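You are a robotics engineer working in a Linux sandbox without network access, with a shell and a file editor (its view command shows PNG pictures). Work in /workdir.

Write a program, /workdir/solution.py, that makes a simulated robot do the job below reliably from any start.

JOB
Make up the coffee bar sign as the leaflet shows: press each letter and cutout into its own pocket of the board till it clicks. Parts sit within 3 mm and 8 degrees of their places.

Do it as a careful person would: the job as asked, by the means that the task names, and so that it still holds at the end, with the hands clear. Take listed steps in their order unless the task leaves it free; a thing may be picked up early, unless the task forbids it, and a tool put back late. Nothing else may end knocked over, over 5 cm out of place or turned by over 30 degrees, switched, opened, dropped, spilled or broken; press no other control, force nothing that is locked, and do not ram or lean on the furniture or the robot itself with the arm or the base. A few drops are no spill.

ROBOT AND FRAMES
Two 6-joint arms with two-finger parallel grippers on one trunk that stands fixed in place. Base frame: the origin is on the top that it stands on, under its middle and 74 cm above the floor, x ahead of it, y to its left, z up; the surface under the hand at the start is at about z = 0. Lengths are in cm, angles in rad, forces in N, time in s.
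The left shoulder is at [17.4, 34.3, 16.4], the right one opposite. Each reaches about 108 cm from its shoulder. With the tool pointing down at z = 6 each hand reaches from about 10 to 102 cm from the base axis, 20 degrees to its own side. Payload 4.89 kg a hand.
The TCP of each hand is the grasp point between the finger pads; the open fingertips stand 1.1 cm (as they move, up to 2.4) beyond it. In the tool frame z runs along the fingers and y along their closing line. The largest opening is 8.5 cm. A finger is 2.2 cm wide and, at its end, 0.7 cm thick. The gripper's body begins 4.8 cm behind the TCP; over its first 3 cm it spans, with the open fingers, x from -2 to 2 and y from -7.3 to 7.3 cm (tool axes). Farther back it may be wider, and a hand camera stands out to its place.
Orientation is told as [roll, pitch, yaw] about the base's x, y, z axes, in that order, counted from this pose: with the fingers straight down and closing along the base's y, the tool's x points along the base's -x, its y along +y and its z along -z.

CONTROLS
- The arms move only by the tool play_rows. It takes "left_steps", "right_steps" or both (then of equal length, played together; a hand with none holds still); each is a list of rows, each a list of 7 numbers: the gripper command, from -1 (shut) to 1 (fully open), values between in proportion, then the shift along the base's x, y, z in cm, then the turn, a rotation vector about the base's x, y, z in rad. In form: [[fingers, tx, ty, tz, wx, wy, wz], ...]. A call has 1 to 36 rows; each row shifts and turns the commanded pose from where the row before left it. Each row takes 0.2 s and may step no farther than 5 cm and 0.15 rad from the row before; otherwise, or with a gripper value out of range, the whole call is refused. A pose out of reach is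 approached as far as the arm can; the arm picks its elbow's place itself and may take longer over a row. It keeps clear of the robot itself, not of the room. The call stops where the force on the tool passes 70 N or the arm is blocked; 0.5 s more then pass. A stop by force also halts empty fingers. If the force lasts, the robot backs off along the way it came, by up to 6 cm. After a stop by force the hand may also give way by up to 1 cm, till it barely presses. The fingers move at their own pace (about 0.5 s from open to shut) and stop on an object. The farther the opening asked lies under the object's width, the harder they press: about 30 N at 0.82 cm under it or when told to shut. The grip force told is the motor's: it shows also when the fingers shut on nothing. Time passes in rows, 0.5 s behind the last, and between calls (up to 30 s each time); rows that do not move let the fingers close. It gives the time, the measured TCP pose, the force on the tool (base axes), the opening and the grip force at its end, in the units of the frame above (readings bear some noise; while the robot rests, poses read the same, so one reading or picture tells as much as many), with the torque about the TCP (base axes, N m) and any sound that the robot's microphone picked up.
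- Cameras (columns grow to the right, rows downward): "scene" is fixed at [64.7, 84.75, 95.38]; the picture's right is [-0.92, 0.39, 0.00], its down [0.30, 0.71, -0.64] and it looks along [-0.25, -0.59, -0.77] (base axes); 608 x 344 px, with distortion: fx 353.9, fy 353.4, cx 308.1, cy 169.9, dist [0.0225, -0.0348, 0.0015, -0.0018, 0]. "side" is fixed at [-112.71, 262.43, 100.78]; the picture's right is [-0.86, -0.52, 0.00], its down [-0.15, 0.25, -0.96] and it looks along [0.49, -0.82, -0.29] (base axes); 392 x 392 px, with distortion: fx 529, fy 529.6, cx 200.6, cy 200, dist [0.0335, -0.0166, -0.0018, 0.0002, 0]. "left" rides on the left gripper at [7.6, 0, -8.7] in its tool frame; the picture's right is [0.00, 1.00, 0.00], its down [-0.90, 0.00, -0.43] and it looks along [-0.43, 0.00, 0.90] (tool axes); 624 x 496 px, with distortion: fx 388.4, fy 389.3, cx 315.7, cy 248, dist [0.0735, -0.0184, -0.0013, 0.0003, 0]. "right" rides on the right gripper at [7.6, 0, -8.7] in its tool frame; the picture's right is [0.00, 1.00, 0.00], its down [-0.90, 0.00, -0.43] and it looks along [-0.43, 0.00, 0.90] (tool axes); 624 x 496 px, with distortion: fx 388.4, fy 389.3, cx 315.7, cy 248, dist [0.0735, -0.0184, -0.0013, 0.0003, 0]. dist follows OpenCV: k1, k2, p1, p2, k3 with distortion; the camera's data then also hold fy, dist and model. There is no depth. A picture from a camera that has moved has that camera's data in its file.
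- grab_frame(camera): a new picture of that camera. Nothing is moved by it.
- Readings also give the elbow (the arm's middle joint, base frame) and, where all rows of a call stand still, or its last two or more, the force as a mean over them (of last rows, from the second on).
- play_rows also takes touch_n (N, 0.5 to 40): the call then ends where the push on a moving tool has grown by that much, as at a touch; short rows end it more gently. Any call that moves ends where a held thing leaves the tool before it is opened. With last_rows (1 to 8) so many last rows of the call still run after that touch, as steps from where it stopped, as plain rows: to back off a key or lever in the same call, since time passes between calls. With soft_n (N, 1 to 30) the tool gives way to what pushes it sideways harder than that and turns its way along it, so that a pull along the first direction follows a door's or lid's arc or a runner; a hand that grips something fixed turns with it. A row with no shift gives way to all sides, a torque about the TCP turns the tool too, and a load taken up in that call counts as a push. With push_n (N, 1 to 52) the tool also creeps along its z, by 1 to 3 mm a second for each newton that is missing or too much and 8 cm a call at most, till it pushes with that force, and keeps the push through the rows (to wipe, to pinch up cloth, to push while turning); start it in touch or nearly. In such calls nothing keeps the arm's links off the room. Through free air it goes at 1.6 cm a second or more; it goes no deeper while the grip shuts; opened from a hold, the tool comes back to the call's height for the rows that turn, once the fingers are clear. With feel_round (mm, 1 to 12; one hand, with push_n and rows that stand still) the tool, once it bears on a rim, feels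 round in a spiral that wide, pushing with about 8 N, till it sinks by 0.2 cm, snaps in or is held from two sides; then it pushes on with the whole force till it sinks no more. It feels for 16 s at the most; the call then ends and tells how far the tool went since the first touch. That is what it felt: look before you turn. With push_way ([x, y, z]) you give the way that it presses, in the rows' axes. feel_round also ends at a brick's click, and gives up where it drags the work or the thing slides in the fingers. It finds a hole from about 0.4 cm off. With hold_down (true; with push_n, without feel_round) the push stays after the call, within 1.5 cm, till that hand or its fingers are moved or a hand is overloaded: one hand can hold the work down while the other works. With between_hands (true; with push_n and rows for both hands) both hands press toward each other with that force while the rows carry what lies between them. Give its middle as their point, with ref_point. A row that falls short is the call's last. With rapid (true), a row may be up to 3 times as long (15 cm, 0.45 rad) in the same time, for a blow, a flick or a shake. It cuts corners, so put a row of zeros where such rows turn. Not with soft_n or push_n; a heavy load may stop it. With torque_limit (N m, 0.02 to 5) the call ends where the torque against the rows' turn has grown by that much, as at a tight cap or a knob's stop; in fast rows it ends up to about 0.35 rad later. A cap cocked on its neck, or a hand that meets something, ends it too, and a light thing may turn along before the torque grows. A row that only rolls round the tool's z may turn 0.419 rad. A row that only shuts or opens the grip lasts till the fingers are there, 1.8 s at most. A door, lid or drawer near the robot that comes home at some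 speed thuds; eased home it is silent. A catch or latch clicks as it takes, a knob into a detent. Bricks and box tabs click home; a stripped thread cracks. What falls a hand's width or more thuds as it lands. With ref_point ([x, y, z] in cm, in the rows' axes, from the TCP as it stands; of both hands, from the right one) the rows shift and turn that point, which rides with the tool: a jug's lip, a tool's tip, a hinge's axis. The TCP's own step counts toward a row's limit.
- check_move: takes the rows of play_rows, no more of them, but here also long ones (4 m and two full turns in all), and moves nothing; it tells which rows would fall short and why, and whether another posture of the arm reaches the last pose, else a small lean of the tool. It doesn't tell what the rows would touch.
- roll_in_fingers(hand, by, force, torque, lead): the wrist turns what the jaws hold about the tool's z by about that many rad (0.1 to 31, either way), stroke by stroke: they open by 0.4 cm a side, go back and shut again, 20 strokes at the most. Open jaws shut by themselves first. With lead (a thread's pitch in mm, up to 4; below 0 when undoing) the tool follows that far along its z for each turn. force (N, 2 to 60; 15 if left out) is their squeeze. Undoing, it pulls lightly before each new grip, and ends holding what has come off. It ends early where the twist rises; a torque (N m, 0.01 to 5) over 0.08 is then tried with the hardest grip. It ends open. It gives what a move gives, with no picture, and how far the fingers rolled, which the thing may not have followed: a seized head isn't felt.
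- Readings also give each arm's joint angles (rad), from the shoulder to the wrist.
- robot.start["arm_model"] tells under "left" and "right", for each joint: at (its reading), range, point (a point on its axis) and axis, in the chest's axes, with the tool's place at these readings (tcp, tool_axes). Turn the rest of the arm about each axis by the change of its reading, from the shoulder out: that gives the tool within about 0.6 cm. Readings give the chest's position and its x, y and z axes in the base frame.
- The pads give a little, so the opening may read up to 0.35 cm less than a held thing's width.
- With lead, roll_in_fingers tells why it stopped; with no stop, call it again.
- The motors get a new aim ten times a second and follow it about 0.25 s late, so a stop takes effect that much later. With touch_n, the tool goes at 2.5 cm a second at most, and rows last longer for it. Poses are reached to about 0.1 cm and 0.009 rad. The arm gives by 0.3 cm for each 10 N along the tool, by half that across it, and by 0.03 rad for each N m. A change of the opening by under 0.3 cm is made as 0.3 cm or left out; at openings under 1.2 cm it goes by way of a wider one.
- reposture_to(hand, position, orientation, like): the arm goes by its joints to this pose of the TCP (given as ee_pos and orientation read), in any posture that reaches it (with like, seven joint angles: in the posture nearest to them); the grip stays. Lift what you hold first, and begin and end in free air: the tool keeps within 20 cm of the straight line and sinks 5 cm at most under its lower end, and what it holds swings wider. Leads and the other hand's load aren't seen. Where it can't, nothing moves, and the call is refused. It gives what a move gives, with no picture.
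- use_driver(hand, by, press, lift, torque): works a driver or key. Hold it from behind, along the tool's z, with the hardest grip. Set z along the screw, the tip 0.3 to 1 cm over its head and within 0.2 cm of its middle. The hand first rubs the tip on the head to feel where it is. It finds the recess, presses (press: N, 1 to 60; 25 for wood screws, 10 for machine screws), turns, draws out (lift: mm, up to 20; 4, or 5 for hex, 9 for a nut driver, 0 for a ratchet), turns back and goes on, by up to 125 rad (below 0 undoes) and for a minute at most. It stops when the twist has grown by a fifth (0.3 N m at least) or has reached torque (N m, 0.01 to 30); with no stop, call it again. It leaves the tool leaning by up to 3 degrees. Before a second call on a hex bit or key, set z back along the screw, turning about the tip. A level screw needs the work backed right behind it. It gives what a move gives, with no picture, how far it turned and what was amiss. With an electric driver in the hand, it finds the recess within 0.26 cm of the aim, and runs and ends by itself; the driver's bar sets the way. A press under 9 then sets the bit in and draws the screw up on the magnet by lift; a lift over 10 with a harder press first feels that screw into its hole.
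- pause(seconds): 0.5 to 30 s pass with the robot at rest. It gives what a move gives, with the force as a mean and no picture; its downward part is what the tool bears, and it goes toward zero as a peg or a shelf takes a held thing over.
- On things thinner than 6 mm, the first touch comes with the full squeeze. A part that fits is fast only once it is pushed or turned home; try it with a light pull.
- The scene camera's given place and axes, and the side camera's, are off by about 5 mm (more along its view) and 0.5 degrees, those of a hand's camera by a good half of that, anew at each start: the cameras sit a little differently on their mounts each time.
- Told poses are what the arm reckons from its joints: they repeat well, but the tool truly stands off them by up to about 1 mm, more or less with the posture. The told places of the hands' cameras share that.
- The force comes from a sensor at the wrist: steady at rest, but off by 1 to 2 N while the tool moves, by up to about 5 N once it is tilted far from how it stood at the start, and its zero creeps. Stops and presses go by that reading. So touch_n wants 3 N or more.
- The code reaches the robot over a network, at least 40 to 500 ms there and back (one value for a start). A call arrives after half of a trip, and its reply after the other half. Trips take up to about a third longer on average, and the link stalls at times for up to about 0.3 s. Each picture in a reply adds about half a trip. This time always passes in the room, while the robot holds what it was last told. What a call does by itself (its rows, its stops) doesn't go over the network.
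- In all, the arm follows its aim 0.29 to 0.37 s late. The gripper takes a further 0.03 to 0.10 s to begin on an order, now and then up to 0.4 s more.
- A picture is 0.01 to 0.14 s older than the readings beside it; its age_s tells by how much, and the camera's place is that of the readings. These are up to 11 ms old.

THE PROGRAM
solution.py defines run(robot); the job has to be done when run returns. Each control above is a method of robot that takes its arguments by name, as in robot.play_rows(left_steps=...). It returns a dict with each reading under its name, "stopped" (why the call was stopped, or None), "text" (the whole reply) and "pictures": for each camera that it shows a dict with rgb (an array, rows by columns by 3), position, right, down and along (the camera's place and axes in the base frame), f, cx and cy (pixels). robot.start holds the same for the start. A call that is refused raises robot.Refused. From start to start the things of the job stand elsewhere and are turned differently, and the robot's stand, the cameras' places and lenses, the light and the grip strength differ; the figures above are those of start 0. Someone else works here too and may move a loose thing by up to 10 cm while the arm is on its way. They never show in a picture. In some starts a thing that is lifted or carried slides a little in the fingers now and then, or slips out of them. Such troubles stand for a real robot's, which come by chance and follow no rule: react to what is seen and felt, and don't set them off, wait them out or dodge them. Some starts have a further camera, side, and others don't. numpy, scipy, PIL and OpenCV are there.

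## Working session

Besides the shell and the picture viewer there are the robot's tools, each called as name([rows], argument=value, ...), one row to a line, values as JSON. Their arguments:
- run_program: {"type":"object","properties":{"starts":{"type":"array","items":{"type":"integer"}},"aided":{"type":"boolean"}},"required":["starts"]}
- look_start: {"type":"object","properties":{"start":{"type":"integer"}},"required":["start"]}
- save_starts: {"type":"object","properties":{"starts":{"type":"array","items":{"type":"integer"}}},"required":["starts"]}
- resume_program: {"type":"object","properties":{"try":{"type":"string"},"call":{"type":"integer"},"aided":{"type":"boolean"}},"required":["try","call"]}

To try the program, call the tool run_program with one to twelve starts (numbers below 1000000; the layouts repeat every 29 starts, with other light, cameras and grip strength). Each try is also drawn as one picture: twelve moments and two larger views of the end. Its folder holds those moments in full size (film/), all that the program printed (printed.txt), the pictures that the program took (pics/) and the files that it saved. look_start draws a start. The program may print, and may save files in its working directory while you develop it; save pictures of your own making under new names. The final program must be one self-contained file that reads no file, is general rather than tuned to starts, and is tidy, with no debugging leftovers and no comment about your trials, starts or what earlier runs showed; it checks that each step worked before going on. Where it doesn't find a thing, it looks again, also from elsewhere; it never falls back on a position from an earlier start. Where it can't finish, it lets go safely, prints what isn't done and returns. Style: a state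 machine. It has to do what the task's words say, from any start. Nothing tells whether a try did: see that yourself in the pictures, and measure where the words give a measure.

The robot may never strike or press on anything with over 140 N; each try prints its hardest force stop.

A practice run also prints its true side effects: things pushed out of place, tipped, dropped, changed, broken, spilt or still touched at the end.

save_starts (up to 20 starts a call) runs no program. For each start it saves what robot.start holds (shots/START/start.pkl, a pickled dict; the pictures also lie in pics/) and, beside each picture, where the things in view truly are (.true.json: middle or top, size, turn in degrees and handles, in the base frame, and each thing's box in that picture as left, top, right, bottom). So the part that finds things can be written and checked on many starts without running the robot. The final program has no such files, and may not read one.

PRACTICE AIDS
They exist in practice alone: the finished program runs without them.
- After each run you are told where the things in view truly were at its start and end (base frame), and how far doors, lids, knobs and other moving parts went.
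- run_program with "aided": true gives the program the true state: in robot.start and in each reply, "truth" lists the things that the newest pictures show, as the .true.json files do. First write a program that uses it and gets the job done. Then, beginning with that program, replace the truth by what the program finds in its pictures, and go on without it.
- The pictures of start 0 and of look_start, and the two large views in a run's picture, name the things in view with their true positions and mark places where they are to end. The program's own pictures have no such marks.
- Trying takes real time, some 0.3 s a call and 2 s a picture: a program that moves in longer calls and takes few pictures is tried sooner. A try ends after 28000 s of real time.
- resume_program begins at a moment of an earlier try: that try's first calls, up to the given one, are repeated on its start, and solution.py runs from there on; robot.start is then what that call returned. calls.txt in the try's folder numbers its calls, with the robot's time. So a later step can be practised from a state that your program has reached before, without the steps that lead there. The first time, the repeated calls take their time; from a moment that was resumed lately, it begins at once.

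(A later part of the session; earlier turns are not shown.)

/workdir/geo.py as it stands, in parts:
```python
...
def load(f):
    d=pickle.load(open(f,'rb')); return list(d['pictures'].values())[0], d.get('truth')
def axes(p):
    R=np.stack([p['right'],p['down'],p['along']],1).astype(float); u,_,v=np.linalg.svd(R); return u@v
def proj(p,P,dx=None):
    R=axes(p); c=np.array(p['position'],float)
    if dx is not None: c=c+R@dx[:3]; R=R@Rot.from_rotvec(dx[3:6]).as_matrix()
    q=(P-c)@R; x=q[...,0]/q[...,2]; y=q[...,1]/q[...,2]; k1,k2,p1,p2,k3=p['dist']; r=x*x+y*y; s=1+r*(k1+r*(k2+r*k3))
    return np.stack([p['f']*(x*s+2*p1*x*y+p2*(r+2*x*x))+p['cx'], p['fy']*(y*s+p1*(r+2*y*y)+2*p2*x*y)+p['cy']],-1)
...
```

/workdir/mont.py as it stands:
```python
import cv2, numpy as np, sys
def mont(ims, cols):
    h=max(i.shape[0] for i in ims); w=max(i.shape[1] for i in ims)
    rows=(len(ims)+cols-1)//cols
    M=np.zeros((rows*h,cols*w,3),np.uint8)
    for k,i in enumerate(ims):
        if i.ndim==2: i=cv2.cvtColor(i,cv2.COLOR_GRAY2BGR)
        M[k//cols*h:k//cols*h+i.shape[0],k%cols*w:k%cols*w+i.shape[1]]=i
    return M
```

View /workdir/v/a.png

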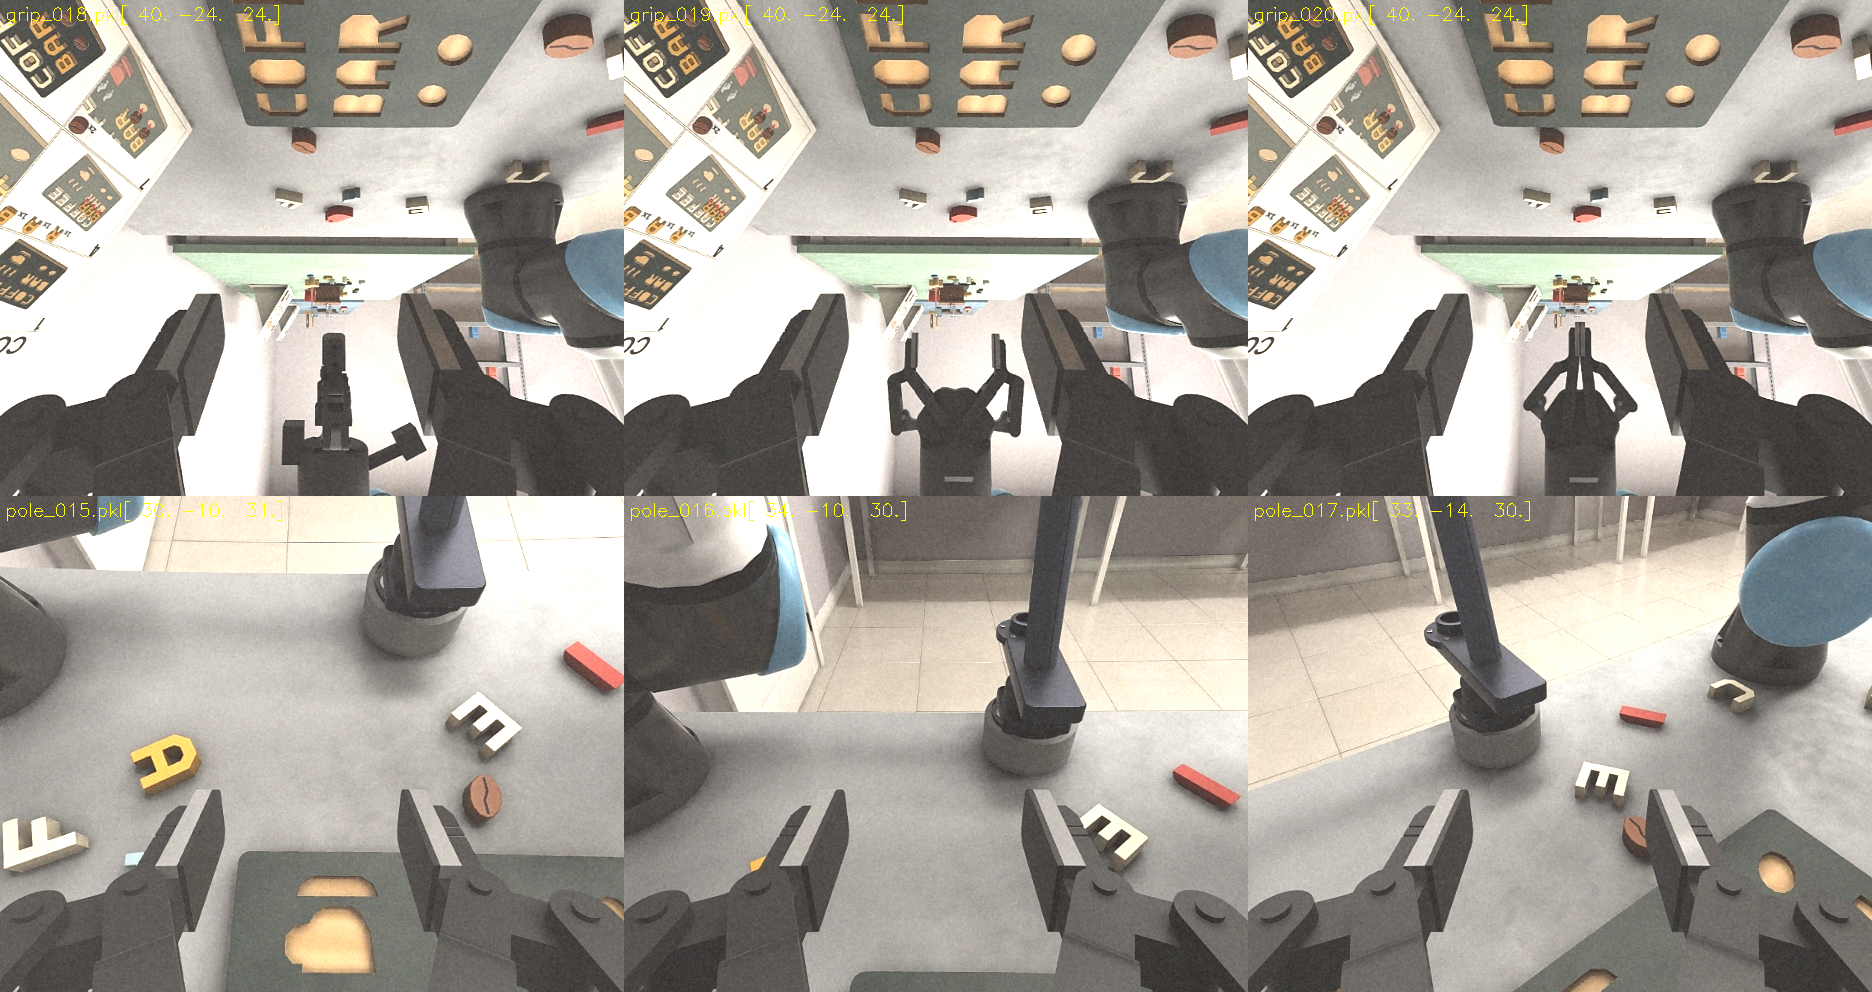

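View /workdir/v/b.png

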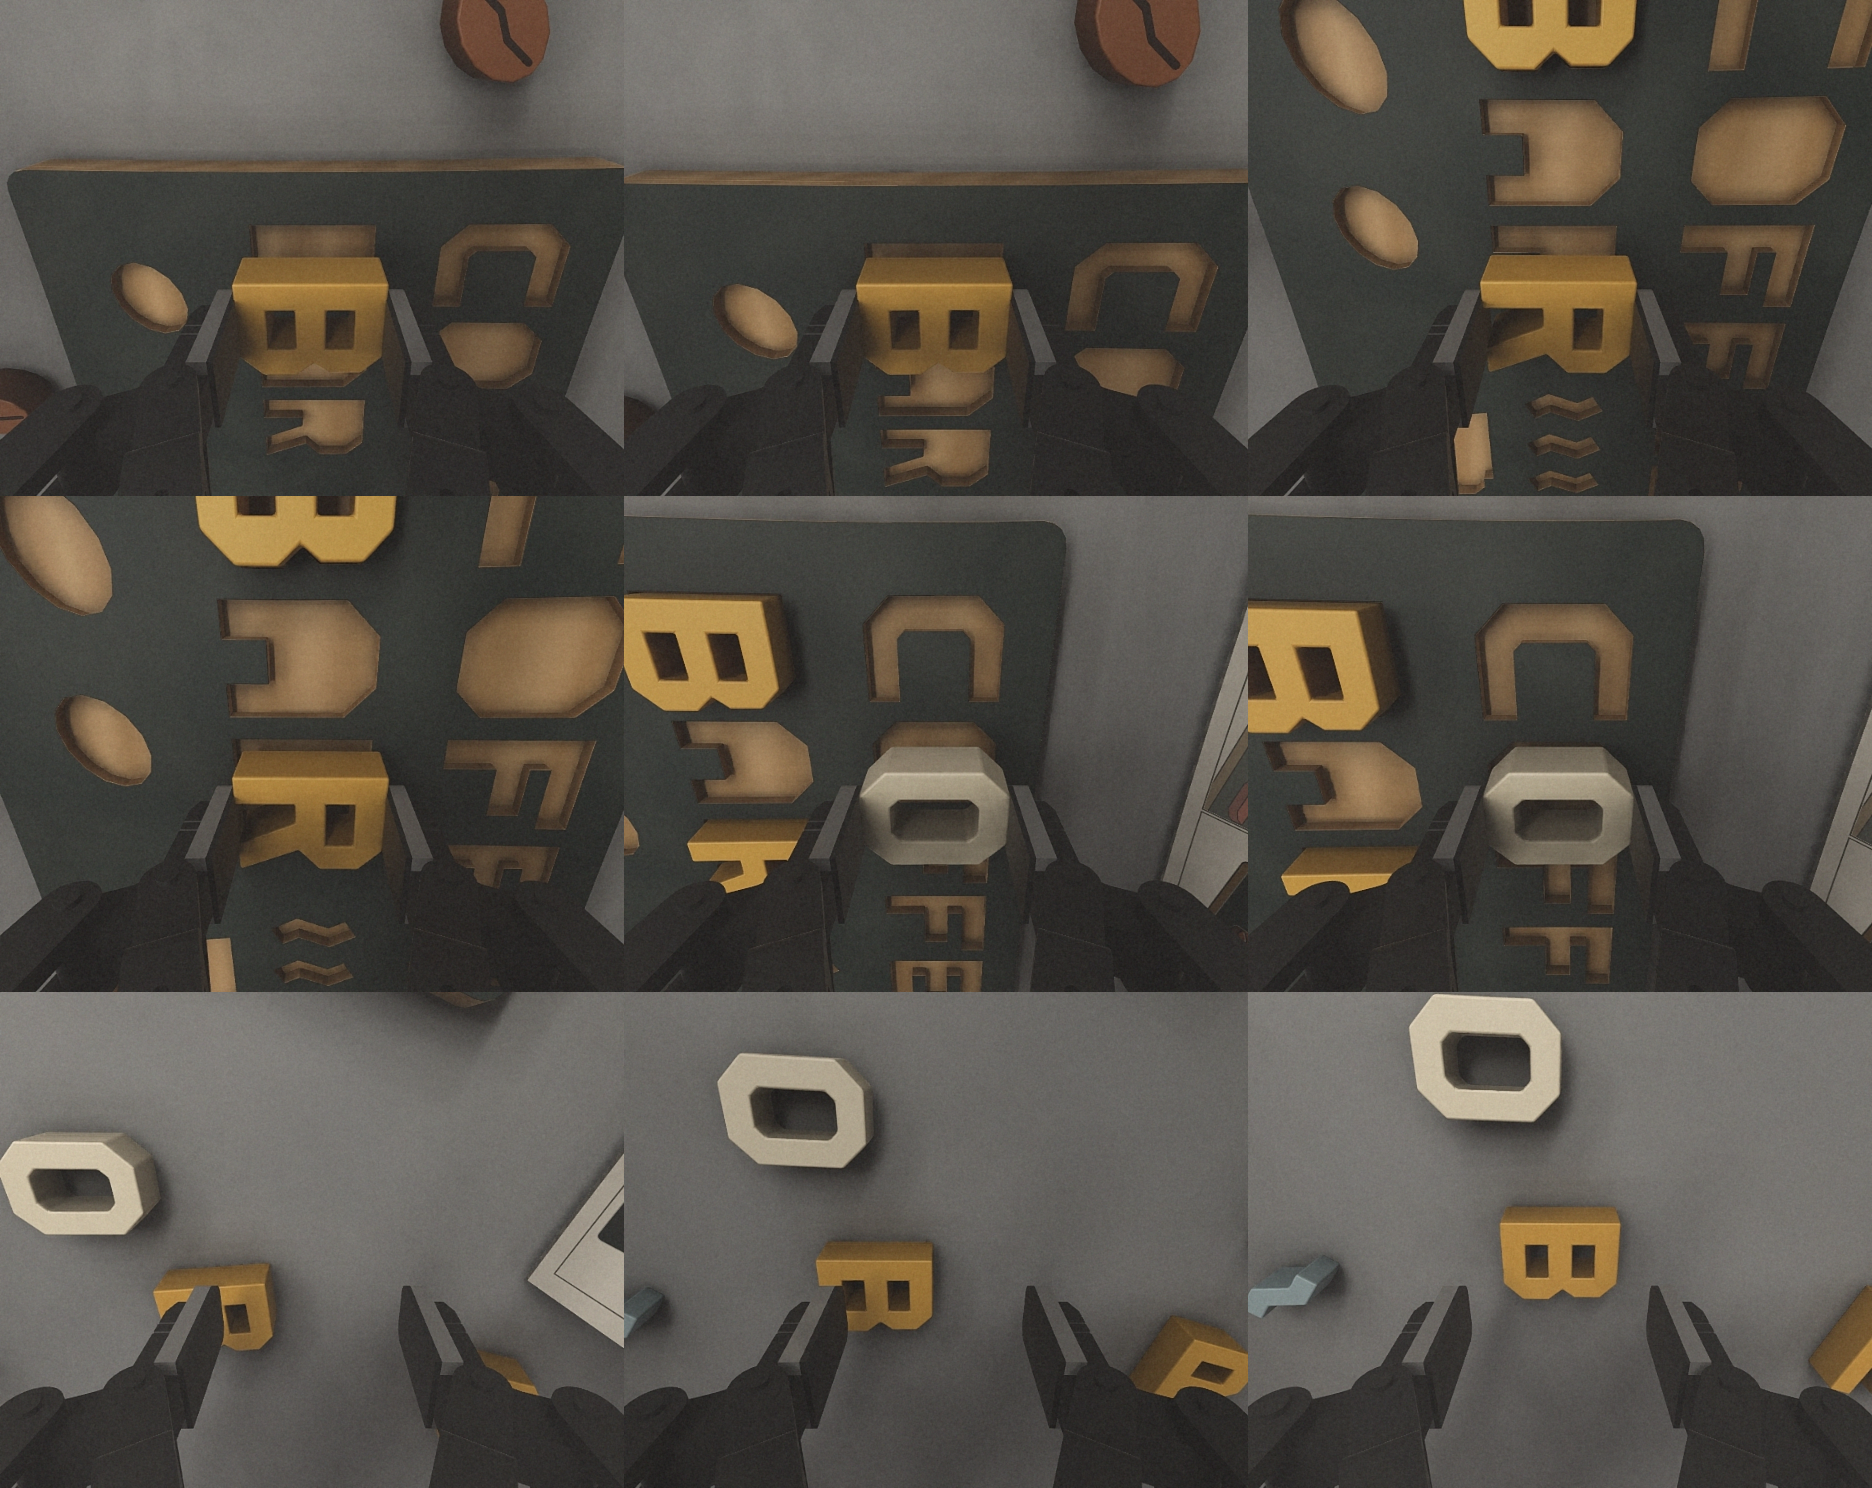

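```bash
mkdir -p /workdir/src; cd /workdir; cat > src/p0_head.py <<'E'
"""Makes up the coffee bar sign: every letter and cutout is pressed into its pocket.

Lengths are in cm, angles in rad, forces in N. A pose is a 4 x 4 matrix in the base frame.
"""
import itertools

import cv2
import numpy as np
from scipy.optimize import least_squares
from scipy.spatial import ConvexHull
from scipy.spatial.transform import Rotation


# ---------------------------------------------------------------- poses

def pose_of(position=(0, 0, 0), rotvec=(0, 0, 0)):
    pose = np.eye(4)
    pose[:3, :3] = Rotation.from_rotvec(rotvec).as_matrix()
    pose[:3, 3] = position
    return pose


def flat_pose(x, y, z, yaw=0.0):
    return pose_of((x, y, z), (0, 0, yaw))


def inverse(pose):
    out = np.eye(4)
    out[:3, :3] = pose[:3, :3].T
    out[:3, 3] = -pose[:3, :3].T @ pose[:3, 3]
    return out


def moved(pose, points):
    return np.asarray(points, float) @ pose[:3, :3].T + pose[:3, 3]


def shifted(pose, shift):
    out = np.array(pose)
    out[..., :3, 3] += shift
    return out


def step_between(start, goal):
    """Shift and rotation vector, in the base's axes, that lead from one pose to another."""
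    turn = Rotation.from_matrix(goal[:3, :3] @ start[:3, :3].T).as_rotvec()
    return np.r_[goal[:3, 3] - start[:3, 3], turn]


def stepped(pose, step):
    out = shifted(pose, step[:3])
    out[:3, :3] = Rotation.from_rotvec(step[3:]).as_matrix() @ pose[:3, :3]
    return out


def gap(a, b):
    """Distance and angle between two poses."""
    step = step_between(a, b)
    return np.linalg.norm(step[:3]), np.linalg.norm(step[3:])


def yaw_of(pose):
    return np.arctan2(pose[1, 0], pose[0, 0])


def unit(v):
    return v / np.maximum(np.linalg.norm(v, axis=-1, keepdims=True), 1e-9)
E
cat > t_kin.py <<'E'
import pickle,numpy as np
from scipy.spatial.transform import Rotation as Rot
d=pickle.load(open('shots/3/start.pkl','rb'))
def fk(m,q):
    T=np.eye(4)
    for at,p,ax,qq in zip(m['at'],m['point'],m['axis'],q):
        if not np.any(ax): continue
        R=Rot.from_rotvec(np.array(ax)*(qq-at)).as_matrix(); J=np.eye(4); J[:3,:3]=R; J[:3,3]=np.array(p)-R@p; T=T@J
    E=np.eye(4); E[:3,:3]=np.array(m['tool_axes']).T; E[:3,3]=m['tcp']
    E=T@E; E[2,3]+=16.4
    return E
for h,s in (('left',1),('right',-1)):
    m=d['arm_model'][h]
    for q in ([0,0,0,1.5708,1.5708,1.5708,0],[0,0,0,1.5708,1.2708,1.5708,0],[0,0,0,1.5708,1.5708,1.8708,0],[0,0,0,1.5708,1.5708,1.5708,.3]):
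        print(h,q); print(np.round(fk(m,q)[:3],2))
import glob
for s in range(0,69,7):
    m=pickle.load(open(f'shots/{s}/start.pkl','rb'))['arm_model']; print(m['left']['point'][0],m['right']['point'][0],m['left']['range'][1],m['left']['range'][3])
E
python t_kin.py
```

```text
left [0, 0, 0, 1.5708, 1.5708, 1.5708, 0]
[[-1.    0.   -0.   55.2 ]
 [ 0.    1.    0.   28.6 ]
 [ 0.    0.   -1.   34.69]]
left [0, 0, 0, 1.5708, 1.2708, 1.5708, 0]
[[-0.96  0.   -0.3  47.6 ]
 [ 0.    1.    0.   28.6 ]
 [ 0.3   0.   -0.96 32.82]]
left [0, 0, 0, 1.5708, 1.5708, 1.8708, 0]
[[-1.    0.   -0.   55.2 ]
 [ 0.    0.96  0.3  35.75]
 [ 0.    0.3  -0.96 35.77]]
left [0, 0, 0, 1.5708, 1.5708, 1.5708, 0.3]
[[-0.96 -0.3  -0.   55.21]
 [-0.3   0.96  0.   28.6 ]
 [ 0.    0.   -1.   34.69]]
right [0, 0, 0, 1.5708, 1.5708, 1.5708, 0]
[[ -1.    -0.     0.    55.21]
 [ -0.     1.    -0.   -28.6 ]
 [ -0.    -0.    -1.    34.7 ]]
right [0, 0, 0, 1.5708, 1.2708, 1.5708, 0]
[[ -0.96  -0.    -0.3   47.61]
 [ -0.     1.    -0.   -28.6 ]
 [  0.3    0.    -0.96  32.82]]
right [0, 0, 0, 1.5708, 1.5708, 1.8708, 0]
[[ -1.    -0.    -0.    55.21]
 [ -0.     0.96  -0.3  -35.75]
 [  0.    -0.3   -0.96  35.78]]
right [0, 0, 0, 1.5708, 1.5708, 1.5708, 0.3]
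[[ -0.96   0.3    0.    55.21]
 [  0.3    0.96  -0.   -28.6 ]
 [ -0.    -0.    -1.    34.7 ]]
[6.0, 42.0, 0.0] [6.0, -42.0, 0.0] [-1.65806, 1.95477] [0.03491, 2.86234]
[6.0, 42.0, 0.0] [6.0, -42.0, 0.0] [-1.65806, 1.95477] [0.03491, 2.86234]
[6.0, 42.0, 0.0] [6.0, -42.0, 0.0] [-1.65806, 1.95477] [0.03491, 2.86234]
[6.0, 42.0, 0.0] [6.0, -42.0, 0.0] [-1.65806, 1.95477] [0.03491, 2.86234]
[6.0, 42.0, 0.0] [6.0, -42.0, 0.0] [-1.65806, 1.95477] [0.03491, 2.86234]
[6.0, 42.0, 0.0] [6.0, -42.0, 0.0] [-1.65806, 1.95477] [0.03491, 2.86234]
[6.0, 42.0, 0.0] [6.0, -42.0, 0.0] [-1.65806, 1.95477] [0.03491, 2.86234]
[6.0, 42.0, 0.0] [6.0, -42.0, 0.0] [-1.65806, 1.95477] [0.03491, 2.86234]
[6.0, 42.0, 0.0] [6.0, -42.0, 0.0] [-1.65806, 1.95477] [0.03491, 2.86234]
[6.0, 42.0, 0.0] [6.0, -42.0, 0.0] [-1.65806, 1.95477] [0.03491, 2.86234]
```

```bash
cd /workdir; cat > src/p1_shapes.py <<'E'


# ---------------------------------------------------------------- the kit

THICK = 1.9                     # of every letter and cutout
BOARD_SIZE = (31.0, 23.0, 1.8)
POCKET_DEPTH = 0.5
POCKET_PLAY = 0.08
HALF_TURNS = {axis: pose_of(rotvec=np.pi * np.eye(3)[i]) for i, axis in enumerate("xyz")}


def bounding_planes(corners):
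    """Planes (normal, offset) round a convex body; the largest gives a lower bound of a distance."""
    cube = np.array([d for d in itertools.product((-1, 0, 1), repeat=3) if any(d)], float)
    normals = np.vstack([ConvexHull(corners).equations[:, :3], unit(cube)])
    normals = unit(np.unique(normals.round(4), axis=0))
    return np.c_[normals, -(corners @ normals.T).max(0)]


def lifted(ring, z):
    return np.c_[ring, np.full(len(ring), z)]


def outward(ring):
    """The outward normal of each side of a counter-clockwise ring."""
    along = unit(np.roll(ring, -1, 0) - ring)
    return np.c_[along[:, 1], -along[:, 0]]


def grown(ring, by):
    after = outward(ring)
    before = np.roll(after, 1, 0)
    return ring + by * (before + after) / (1 + (before * after).sum(1))[:, None]


def along_ring(ring, spacing, trim=0.1):
    """Points spread over a ring's sides, each with its side's number."""
    points, sides = [], []
    for i, (a, b) in enumerate(zip(ring, np.roll(ring, -1, 0))):
        length = np.linalg.norm(b - a)
        count = max(1, round((length - 2 * trim) / spacing))
        share = (trim + (np.arange(count) + 0.5) / count * (length - 2 * trim)) / length
        points.append(a + share[:, None] * (b - a))
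        sides += [i] * count
    return np.vstack(points), np.array(sides)


class Prism:
    """A flat body: an outline with holes, `thick` high, its origin in the middle."""

    CELL = 0.04

    def __init__(self, rings, thick):
        self.rings = [np.array(ring, float) for ring in rings]
        self.half = thick / 2
        self.corners = np.vstack([lifted(self.rings[0], z) for z in (self.half, -self.half)])
        self.radius = np.linalg.norm(self.corners, axis=1).max()
        self.planes = bounding_planes(self.corners)
        size = int(2 * self.radius / self.CELL) + 2
        self.face = np.zeros((size, size), np.uint8)
        cv2.fillPoly(self.face, [np.int32((ring + self.radius) / self.CELL) for ring in self.rings], 1)

    def contains(self, points):
        cell = np.clip((points[..., :2] + self.radius) / self.CELL, 0, len(self.face) - 1).astype(int)
        return (self.face[cell[..., 1], cell[..., 0]] > 0) & (np.abs(points[..., 2]) < self.half)


class Kind(Prism):
    """A sort of part. A grip is (closing direction in degrees, x, y, width); the first one
    leaves the fingers room between the neighbours on the board."""

    def __init__(self, name, colour, rings, grips, same_turned=""):
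        super().__init__(rings, THICK)
        self.name, self.colour = name, colour
        self.symmetries = [np.eye(4)] + [HALF_TURNS[axis] for axis in same_turned]
        self.grips = [(np.array([np.cos(np.radians(a)), np.sin(np.radians(a)), 0]), np.array([x, y, 0.0]), w)
                      for a, x, y, w in grips] + [(np.array([0, 0, 1.0]), np.zeros(3), THICK)]
        self.rests = self._resting_poses()
        self.edges = self._edge_samples()

    def _resting_poses(self):
        """The ways in which it can lie on z = 0, face up first."""
        rows, cols = np.nonzero(self.face)
        weight = np.array([cols.mean(), rows.mean()]) * self.CELL - self.radius
        hull = self.rings[0][ConvexHull(self.rings[0]).vertices]
        downs = [np.array([0, 0, -1.0]), np.array([0, 0, 1.0])]
        for a, b, normal in zip(hull, np.roll(hull, -1, 0), outward(hull)):
            along = unit(b - a)
            if min((weight - a) @ along, (b - weight) @ along) > 0.1 * (a - weight) @ normal:
                downs.append(np.r_[normal, 0])
        rests = []
        for down in downs:
            if any(-rest[2, :3] @ turn[:3, :3] @ down > 0.999 for rest in rests for turn in self.symmetries):
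                continue
            axis = np.cross(down, (0, 0, -1)) if down[2] == 0 else np.array([1.0, 0, 0])
            rests.append(pose_of((0, 0, (self.corners @ down).max()), axis * np.arccos(-down[2])))
        return rests

    def _edge_samples(self):
        """Rows of (point, direction, normal of one face, normal of the other) along the sharp edges."""
        rows = []
        for ring in self.rings:
            normal = lifted(outward(ring), 0)
            points, sides = along_ring(ring, 0.22)
            for up in (np.array([0, 0, 1.0]), np.array([0, 0, -1.0])):
                rows += [(p, np.cross(up, normal[i]), up, normal[i])
                         for p, i in zip(lifted(points, up[2] * self.half), sides)]
            for corner, before, after in zip(ring, np.roll(normal, 1, 0), normal):
                if np.cross(before, after)[2] > 0:
                    rows += [(np.r_[corner, z], (0, 0, 1), before, after) for z in np.linspace(-0.75, 0.75, 7)]
        return np.array(rows, float)

    def face_up(self, pose):
        """The same place, told so that the show face is as far up as the part's symmetry allows."""
        return max((pose @ turn for turn in self.symmetries), key=lambda p: round(p[2, 2], 3))

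    def gap(self, a, b):
        return min((gap(a, b @ turn) for turn in self.symmetries), key=lambda g: g[1])


def ellipse(a, b, degrees, corners=16):
    t = np.arange(corners) * 2 * np.pi / corners
    return moved(flat_pose(0, 0, 0, np.radians(degrees)), np.c_[a * np.cos(t), b * np.sin(t), 0 * t])[:, :2]


KINDS = {kind.name: kind for kind in [
    Kind("C", "cream", [[(-1.8, -1.5), (-.9, -2.4), (1.8, -2.4), (1.8, -1.42), (-.5, -1.42), (-.82, -1.1),
                         (-.82, 1.1), (-.5, 1.42), (1.8, 1.42), (1.8, 2.4), (-.9, 2.4), (-1.8, 1.5)]],
         [(90, 0.1, 0, 4.8), (0, 0, 1.3, 3.6)], "x"),
    Kind("O", "cream", [[(-1.8, -1.5), (-.9, -2.4), (.9, -2.4), (1.8, -1.5), (1.8, 1.5), (.9, 2.4), (-.9, 2.4),
                         (-1.8, 1.5)],
                        [(-.82, -1.1), (-.82, 1.1), (-.5, 1.42), (.5, 1.42), (.82, 1.1), (.82, -1.1), (.5, -1.42),
                         (-.5, -1.42)]],
         [(90, 0, 0, 4.8), (0, 0, 0, 3.6)], "zxy"),
    Kind("F", "cream", [[(-1.8, -2.4), (-.82, -2.4), (-.82, -.48), (1.2, -.48), (1.2, .48), (-.82, .48),
                         (-.82, 1.42), (1.8, 1.42), (1.8, 2.4), (-1.8, 2.4)]],
         [(90, -0.9, 0, 4.8), (0, 0, 1.4, 3.6)]),
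    Kind("E", "cream", [[(-1.8, -2.4), (1.8, -2.4), (1.8, -1.42), (-.82, -1.42), (-.82, -.48), (1.2, -.48),
                         (1.2, .48), (-.82, .48), (-.82, 1.42), (1.8, 1.42), (1.8, 2.4), (-1.8, 2.4)]],
         [(90, -0.2, 0, 4.8), (0, 0, 1.4, 3.6)], "x"),
    Kind("B", "yellow", [[(-1.8, -2.4), (1, -2.4), (1.8, -1.6), (1.8, -.55), (1.3, .05), (1.7, .6), (1.7, 1.7),
                          (1, 2.4), (-1.8, 2.4)],
                         [(-.82, -1.44), (-.82, -.48), (.75, -.48), (.75, -1.44)],
                         [(-.82, .48), (-.82, 1.44), (.75, 1.44), (.75, .48)]],
         [(90, -0.2, 0, 4.8), (0, 0, -0.7, 3.6)]),
    Kind("A", "yellow", [[(-1.8, -2.4), (-.82, -2.4), (-.82, -1), (.82, -1), (.82, -2.4), (1.8, -2.4), (1.8, 1.4),
                          (.8, 2.4), (-.8, 2.4), (-1.8, 1.4)],
                         [(-.82, 0), (-.82, 1.05), (-.42, 1.44), (.42, 1.44), (.82, 1.05), (.82, 0)]],
         [(90, 0, 0, 4.8), (0, 0, 0, 3.6)], "y"),
    Kind("R", "yellow", [[(-1.8, -2.4), (-.82, -2.4), (-.82, -.5), (-.08, -.5), (.72, -2.4), (1.76, -2.4),
                          (.98, -.42), (1.8, .3), (1.8, 1.6), (1, 2.4), (-1.8, 2.4)],
                         [(-.82, .48), (-.82, 1.44), (.85, 1.44), (.85, .48)]],
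         [(90, -0.7, 0, 4.8), (0, 0, 0.6, 3.6)]),
    Kind("cup", "red", [[(-2.9, 1.9), (-2.75, -.4), (-2.25, -1.4), (-1.5, -1.9), (.3, -1.9), (.95, -1.45),
                         (1.25, -.8), (2.3, -.7), (2.9, -.1), (2.9, .85), (2.4, 1.4), (1.66, 1.4), (1.68, 1.9)],
                        [(1.55, -.15), (1.55, .8), (2.1, .8), (2.35, .55), (2.35, .15), (2.1, -.15)]],
         [(90, -0.5, 0, 3.8), (0, 0.03, 0.3, 5.75)]),
    Kind("saucer", "red", [[(-2.8, .6), (-2.55, -.05), (-1.8, -.6), (1.8, -.6), (2.55, -.05), (2.8, .6)]],
         [(0, 0, 0.4, 5.6), (90, 0, 0, 1.2)], "y"),
    Kind("steam", "blue", [[(-.78, -.72), (-.17, -1.8), (.55, -1.38), (.18, -.7), (.78, .72), (.17, 1.8),
                            (-.55, 1.38), (-.18, .7)]],
         [(87, 0, 0, 3.6), (-8, 0, 0, 1.4)], "z"),
    Kind("bean", "brown", [ellipse(1.8, 1.25, 30)], [(120, 0, 0, 2.5), (30, 0, 0, 3.6)], "z"),
]}

# The pockets (kind, x, y on the board) in the order of the leaflet's steps.
POCKETS = [(KINDS[name], x, y) for name, x, y in [
    ("C", -11.5, 7.2), ("O", -6.9, 7.2), ("F", -2.3, 7.2),
    ("F", 2.3, 7.2), ("E", 6.9, 7.2), ("E", 11.5, 7.2),
    ("B", -11.5, -0.4), ("A", -6.9, -0.4), ("R", -2.3, -0.4),
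    ("cup", 8.81, -5.8), ("saucer", 8.2, -9.1),
    ("steam", 5.5, 0), ("steam", 8.2, 0), ("steam", 10.9, 0),
    ("bean", -10, -7.3), ("bean", -4, -7.3)]]
POCKET_RIMS = [grown(kind.rings[0], POCKET_PLAY) + (x, y) for kind, x, y in POCKETS]
BOARD = Prism([np.array([(-1, -1), (1, -1), (1, 1), (-1, 1)]) * BOARD_SIZE[:2] / 2], BOARD_SIZE[2])


def seat_pose(board, pocket):
    """Where a part lies once it has clicked into that pocket."""
    _, x, y = POCKETS[pocket]
    return board @ pose_of((x, y, BOARD.half - POCKET_DEPTH + THICK / 2))


class Leaflet:
    """The leaning sheet with its prop. Its origin is the middle of the foot edge, x points away from the reader."""

    WIDTH, LENGTH, LEAN, DEPTH = 43.0, 31.0, np.radians(30), 19.5

    @classmethod
    def on_sheet(cls, right, up):
        return np.stack([up * np.sin(cls.LEAN), -right, up * np.cos(cls.LEAN)], -1)

    def __init__(self):
        side = [(0, 0), (self.LENGTH * np.sin(self.LEAN), self.LENGTH * np.cos(self.LEAN)), (self.DEPTH, 0)]
        self.corners = np.array([(x, y, z) for x, z in side for y in (-self.WIDTH / 2, self.WIDTH / 2)])
        self.planes = bounding_planes(self.corners)


LEAFLET = Leaflet()
E
cat > src/p2_arm.py <<'E'


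# ---------------------------------------------------------------- the arms

UPPER_ARM, FOREARM, WRIST_LINK, WRIST_TO_TCP = 42.5, 39.2, 10.0, 24.2
SHOULDER_HEIGHT, TOOL_OFFSET = 16.4, 13.4
FULL_OPENING = 8.5
CAMERA_IN_TOOL = pose_of((7.6, 0, -8.7), (0, -0.445, 0)) @ flat_pose(0, 0, 0, np.pi / 2)
UP = np.array([0, 0, 1.0])

# Bodies are strings of balls: rows of (x, y, z, radius).
MAST = np.array([(0, 0, 2, 5.6), (0, 0, 7, 5.0), (4.5, 0, 12, 4.4), (-1, 0, 12.5, 4.6)]
                + [(2.5 - 0.2 * h, 0, 14 + h, 3.2) for h in range(0, 72, 3)], float)


def fingertip(opening):
    """How far the fingertips stand beyond the TCP."""
    return np.sqrt(5.67 ** 2 - (opening / 2 - 0.55) ** 2) - 3.2


def gripper_balls(opening):
    """The fingers' ends and the rest of the hand, in the tool frame."""
    tip, y = fingertip(opening), opening / 2
    pads = [(x, y + 0.38, tip - z, 0.38) for x in (-0.72, 0, 0.72) for z in (0.42, 1.0)]
    backs = [(x, y + 0.75, tip - z, 0.75) for x in (-0.45, 0.45) for z in (1.3, 2.2, 3.2)]
    knuckles = [(0, y + 1.4, tip - 5, 1.9), (0, 3.6 + y * 0.35, tip - 7, 2.3), (0, 4.2 + y * 0.25, -7.5, 2.4)]
    body = [(0, 0, -7.5, 3.9), (0, 0, -11.5, 4.4), (0, 0, -16, 4.6), (-4.2, 0, -10.2, 3.0), (4.8, 0, -11.5, 2.0),
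            (8, -1, -10, 2.6), (8, 1, -10, 2.6)]
    fingers, knuckles = np.array(pads + backs), np.array(knuckles)
    mirror = (1, -1, 1, 1)
    return np.vstack([fingers, fingers * mirror]), np.vstack([knuckles, knuckles * mirror, body])


class Arm:
    """One arm. A posture is (heading, reach, height, pitch, lean, roll): the turn of the first joint, the
    TCP's place in the arm's upright plane, and the tool's three angles. Methods take arrays of them."""

    # radii of the balls that link_centres() places: foot, shoulder, upper arm, elbow, forearm, wrist
    LINK_RADII = np.array([7.7, 6.5, 6.8] + [6.9] * 2 + [5.4] * 6 + [6.9, 6.5, 6.2] + [4.5] * 7 + [5.0] * 6)
    FOOT, ROOT, FOREARM_BALLS, WRIST = slice(0, 3), slice(0, 11), slice(14, 21), slice(23, 27)

    def __init__(self, name, model):
        self.name = name
        self.base = np.r_[model["point"][0][:2], 0.0]
        self.side = np.sign(self.base[1])
        limits = np.delete(np.array(model["range"]), 2, 0)
        self.low, self.high = limits[:, 0] + 0.06, limits[:, 1] - 0.06
        self.low[2] = 0.35
        self.parked = np.array([0, 38.0, 52.0, 0.2, 0, 0])

    def _axes(self, heading):
        cos, sin, zero = np.cos(heading), np.sin(heading), np.zeros_like(heading)
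        return np.stack([cos, sin, zero], -1), self.side * np.stack([sin, -cos, zero], -1)

    def _frame(self, posture):
        heading, _, _, pitch, lean, _ = np.moveaxis(posture, -1, 0)
        ahead, inward = self._axes(heading)
        pitch, lean = pitch[..., None], lean[..., None]
        link = np.cos(pitch) * ahead - np.sin(pitch) * UP
        tool = -np.cos(lean) * (np.sin(pitch) * ahead + np.cos(pitch) * UP) - np.sin(lean) * inward
        return ahead, inward, link, tool

    def pose(self, posture):
        ahead, inward, link, tool = self._frame(posture)
        roll = -self.side * posture[..., 5:]
        x = -np.cos(roll) * link + np.sin(roll) * np.cross(link, tool)
        tcp = (self.base + posture[..., 1:2] * ahead + posture[..., 2:3] * UP
               + (TOOL_OFFSET - WRIST_TO_TCP * np.sin(posture[..., 4:5])) * inward)
        pose = np.zeros(posture.shape[:-1] + (4, 4))
        pose[..., :3, :], pose[..., 3, 3] = np.stack([x, np.cross(tool, x), tool, tcp], -1), 1
        return pose

    def posture(self, pose):
        x, tool, tcp = pose[..., :3, 0], pose[..., :3, 2], pose[..., :3, 3] - self.base
        wrist = tcp - WRIST_TO_TCP * tool
        offset = np.arcsin(TOOL_OFFSET / np.maximum(np.hypot(wrist[..., 0], wrist[..., 1]), TOOL_OFFSET))
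        heading = np.arctan2(wrist[..., 1], wrist[..., 0]) + self.side * offset
        ahead, inward = self._axes(heading)
        pitch = np.arctan2(-(tool * ahead).sum(-1), -tool[..., 2])
        lean = -np.arcsin(np.clip((tool * inward).sum(-1), -1, 1))
        link = np.cos(pitch)[..., None] * ahead - np.sin(pitch)[..., None] * UP
        roll = -self.side * np.arctan2((x * np.cross(link, tool)).sum(-1), -(x * link).sum(-1))
        return np.stack([heading, (tcp * ahead).sum(-1), tcp[..., 2], pitch, lean, roll], -1)

    def joints(self, posture):
        heading, reach, height, pitch, lean, roll = np.moveaxis(posture, -1, 0)
        back = WRIST_TO_TCP * np.cos(lean)
        u = reach + back * np.sin(pitch) - WRIST_LINK * np.cos(pitch)
        v = height + back * np.cos(pitch) + WRIST_LINK * np.sin(pitch) - SHOULDER_HEIGHT
        bend = (u * u + v * v - UPPER_ARM ** 2 - FOREARM ** 2) / (2 * UPPER_ARM * FOREARM)
        elbow = np.arccos(np.clip(bend, -1, 1))
        shoulder = np.arctan2(u, v) - np.arctan2(FOREARM * np.sin(elbow), UPPER_ARM + FOREARM * np.cos(elbow))
        return np.stack([-self.side * heading, shoulder, elbow, shoulder + elbow - pitch, lean + np.pi / 2, roll], -1)

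    def in_reach(self, posture):
        joints = self.joints(posture)
        wrist_ahead = posture[..., 1] + WRIST_TO_TCP * np.cos(posture[..., 4]) * np.sin(posture[..., 3])
        return (((joints > self.low) & (joints < self.high)).all(-1) & (wrist_ahead > 10)
                & (np.abs(posture[..., 4]) < 1.15))

    def link_centres(self, posture):
        ahead, inward, link, tool = self._frame(posture)
        joints = self.joints(posture)
        upper, fore = (np.sin(a)[..., None] * ahead + np.cos(a)[..., None] * UP
                       for a in (joints[..., 1], joints[..., 1] + joints[..., 2]))
        foot = self.base + 0 * ahead
        shoulder = foot + SHOULDER_HEIGHT * UP
        elbow = shoulder + UPPER_ARM * upper
        wrist = elbow + FOREARM * fore
        middle = wrist + TOOL_OFFSET * inward
        last = middle + WRIST_LINK * link
        return np.stack([foot + UP, foot + 9 * UP, shoulder] + [shoulder + d * inward for d in (7.5, 14.5)]
                        + [shoulder + 13.8 * inward + d * upper for d in np.linspace(8, 35, 6)]
                        + [elbow + d * inward for d in (14.5, 7.5, 1)]
                        + [elbow + 0.7 * inward + d * fore for d in np.linspace(7, 34, 7)]
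                        + [wrist, wrist + 6 * inward, middle - 2 * link, middle + 4 * link, last - 2 * tool,
                           last + 3.5 * tool], -2)

    def balls(self, posture, opening=FULL_OPENING):
        """The whole arm at one posture."""
        hand = np.vstack(gripper_balls(opening))
        return np.vstack([np.c_[self.link_centres(posture), self.LINK_RADII],
                          np.c_[moved(self.pose(posture), hand[:, :3]), hand[:, 3]]])


def ball_gaps(centres, radii, other_centres, other_radii):
    """For each posture, the least gap between two sets of balls."""
    squares = ((centres ** 2).sum(-1)[..., None] + (other_centres ** 2).sum(-1)[..., None, :]
               - 2 * centres @ np.swapaxes(other_centres, -1, -2))
    return (np.sqrt(np.maximum(squares, 0)) - radii[:, None] - other_radii).min((-1, -2))
E
cat > build.py <<'E'
import glob,sys
parts=sorted(glob.glob('/workdir/src/p[0-9]*.py'))
src=''.join(open(f).read() for f in parts)
open('/workdir/lib.py','w').write(src)
if len(sys.argv)>1:
    extra='' if sys.argv[1]=='final' else open(f'/workdir/src/{sys.argv[1]}.py').read()
    open('/workdir/solution.py','w').write(src+extra)
print(len(src.split('\n')),'lines')
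E
python build.py; cat > t_kin.py <<'E'
import pickle,numpy as np,cv2,glob,time
t0=time.time()
from lib import *
print('import',time.time()-t0)
import geo
from mont import mont
d=pickle.load(open('shots/3/start.pkl','rb'))
def fk(m,q):
    T=np.eye(4)
    for at,p,ax,qq in zip(m['at'],m['point'],m['axis'],q):
        if not np.any(ax): continue
        R=Rotation.from_rotvec(np.array(ax)*(qq-at)).as_matrix(); J=np.eye(4); J[:3,:3]=R; J[:3,3]=np.array(p)-R@p; T=T@J
    E=np.eye(4); E[:3,:3]=np.array(m['tool_axes']).T; E[:3,3]=m['tcp']
    E=T@E; E[2,3]+=16.4
    return E
rng=np.random.default_rng(0)
for h in ('left','right'):
    a=Arm(h,d['arm_model'][h]); w=0
    for i in range(200):
        c=rng.uniform([-1.5,30,3,-.8,-.8,-3],[1.5,70,40,.8,.8,3])
        if not a.in_reach(c): continue
        q=a.joints(c); P=a.pose(c); E=fk(d['arm_model'][h],np.insert(q,2,0))
        w=max(w,np.abs(P-E).max(),np.abs(a.posture(P)-c).max())
    print(h,w,a.joints(a.parked))
p=d['pictures']['left']; C=Arm('left',d['arm_model']['left']); 
T=pose_of(d['left_ee_pos'])@pose_of(rotvec=(0,np.pi,0))@CAMERA_IN_TOOL
print(T.round(3),geo.axes(p).round(3),p['position'])
for k in KINDS.values(): print(k.name,len(k.rests),len(k.edges),len(k.planes),[np.round(r[2],2).tolist() for r in k.rests])
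def draw(p,balls,im,k=1):
    for b in balls:
        dist=(b[:3]-p['position'])@np.array(p['along'])
        if dist<3: continue
        q=(b[:3]-p['position'])@geo.axes(p)
        if np.hypot(*q[:2])/q[2]>1.1: continue
        u=geo.proj(p,b[:3])*k; cv2.circle(im,(int(u[0]),int(u[1])),int(k*p['f']*b[3]/dist),(0,255,0),1)
ims=[]
for f in sorted(glob.glob('runs/005_start3/pole*.pkl')):
    p=geo.load(f)[0]; im=cv2.convertScaleAbs(p['rgb'][...,::-1],alpha=1.5); draw(p,MAST,im); ims.append(im)
for s in (3,11,17,21,9,40):
    d=pickle.load(open(f'shots/{s}/start.pkl','rb')); p=d['pictures']['scene']; im=cv2.convertScaleAbs(p['rgb'][...,::-1],alpha=1.2); draw(p,MAST,im)
    for h in ('left','right'):
        a=Arm(h,d['arm_model'][h]); draw(p,a.balls(a.posture(pose_of(d[h+'_ee_pos'],(0,np.pi,0)))),im)
    ims.append(im)
cv2.imwrite('v/a.png',mont(ims,3))
E
python t_kin.py
```

```text
397 lines
import 0.56526780128479
left 0.017922767563497644 [-0.         -0.0323821   1.10221588  0.86983378  1.57079633  0.        ]
right 0.01317446736448602 [ 0.         -0.0323821   1.10221588  0.86983378  1.57079633  0.        ]
[[-0.     0.903  0.43  47.09 ]
 [ 1.     0.     0.    12.35 ]
 [-0.     0.43  -0.903 43.24 ]
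 [ 0.     0.     0.     1.   ]] [[-0.     0.903  0.43 ]
 [ 1.     0.    -0.   ]
 [-0.     0.43  -0.903]] [47.16 12.28 43.14]
C 4 224 26 [[0.0, 0.0, 1.0, 0.95], [-1.0, 0.0, 0.0, 1.8], [-0.0, -1.0, 0.0, 2.4], [1.0, 0.0, 0.0, 1.8]]
O 3 236 26 [[0.0, 0.0, 1.0, 0.95], [1.0, 0.0, 0.0, 1.8], [0.0, 1.0, 0.0, 2.4]]
F 6 219 28 [[0.0, 0.0, 1.0, 0.95], [0.0, 0.0, -1.0, 0.95], [-0.0, -1.0, 0.0, 2.4], [1.0, 0.0, 0.0, 1.8], [-0.69, 0.72, 0.0, 1.17], [-0.95, 0.3, 0.0, 1.29]]
E 4 268 26 [[0.0, 0.0, 1.0, 0.95], [0.0, 1.0, 0.0, 2.4], [-1.0, 0.0, 0.0, 1.8], [1.0, 0.0, 0.0, 1.8]]
B 7 260 27 [[0.0, 0.0, 1.0, 0.95], [0.0, 0.0, -1.0, 0.95], [1.0, 0.0, 0.0, 1.8], [0.0, 1.0, 0.0, 2.4], [-0.71, 0.71, 0.0, 2.4], [-1.0, -0.04, -0.0, 1.77], [-0.0, -1.0, 0.0, 2.4]]
A 5 250 26 [[0.0, 0.0, 1.0, 0.95], [0.0, 1.0, 0.0, 2.4], [-1.0, 0.0, 0.0, 1.8], [-0.71, -0.71, 0.0, 2.26], [-0.0, -1.0, 0.0, 2.4]]
R 6 258 27 [[0.0, 0.0, 1.0, 0.95], [0.0, 0.0, -1.0, 0.95], [1.0, 0.0, 0.0, 1.8], [0.0, 1.0, 0.0, 2.4], [-0.71, -0.71, 0.0, 2.4], [-0.0, -1.0, 0.0, 2.4]]
cup 7 225 32 [[0.0, 0.0, 1.0, 0.95], [0.0, 0.0, -1.0, 0.95], [-0.0, -1.0, 0.0, 1.9], [1.0, 0.07, 0.0, 2.77], [0.89, 0.45, -0.0, 2.64], [0.0, 1.0, 0.0, 1.9], [-0.51, 0.86, -0.0, 1.78]]
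saucer 3 142 30 [[0.0, 0.0, 1.0, 0.95], [-0.0, -1.0, 0.0, 0.6], [0.0, 1.0, 0.0, 0.6]]
steam 3 110 32 [[0.0, 0.0, 1.0, 0.95], [0.0, 0.0, -1.0, 0.95], [-0.99, 0.11, 0.0, 0.7]]
bean 4 168 42 [[0.0, 0.0, 1.0, 0.95], [0.0, 0.0, -1.0, 0.95], [0.38, -0.93, 0.0, 1.24], [0.61, -0.79, 0.0, 1.24]]
```

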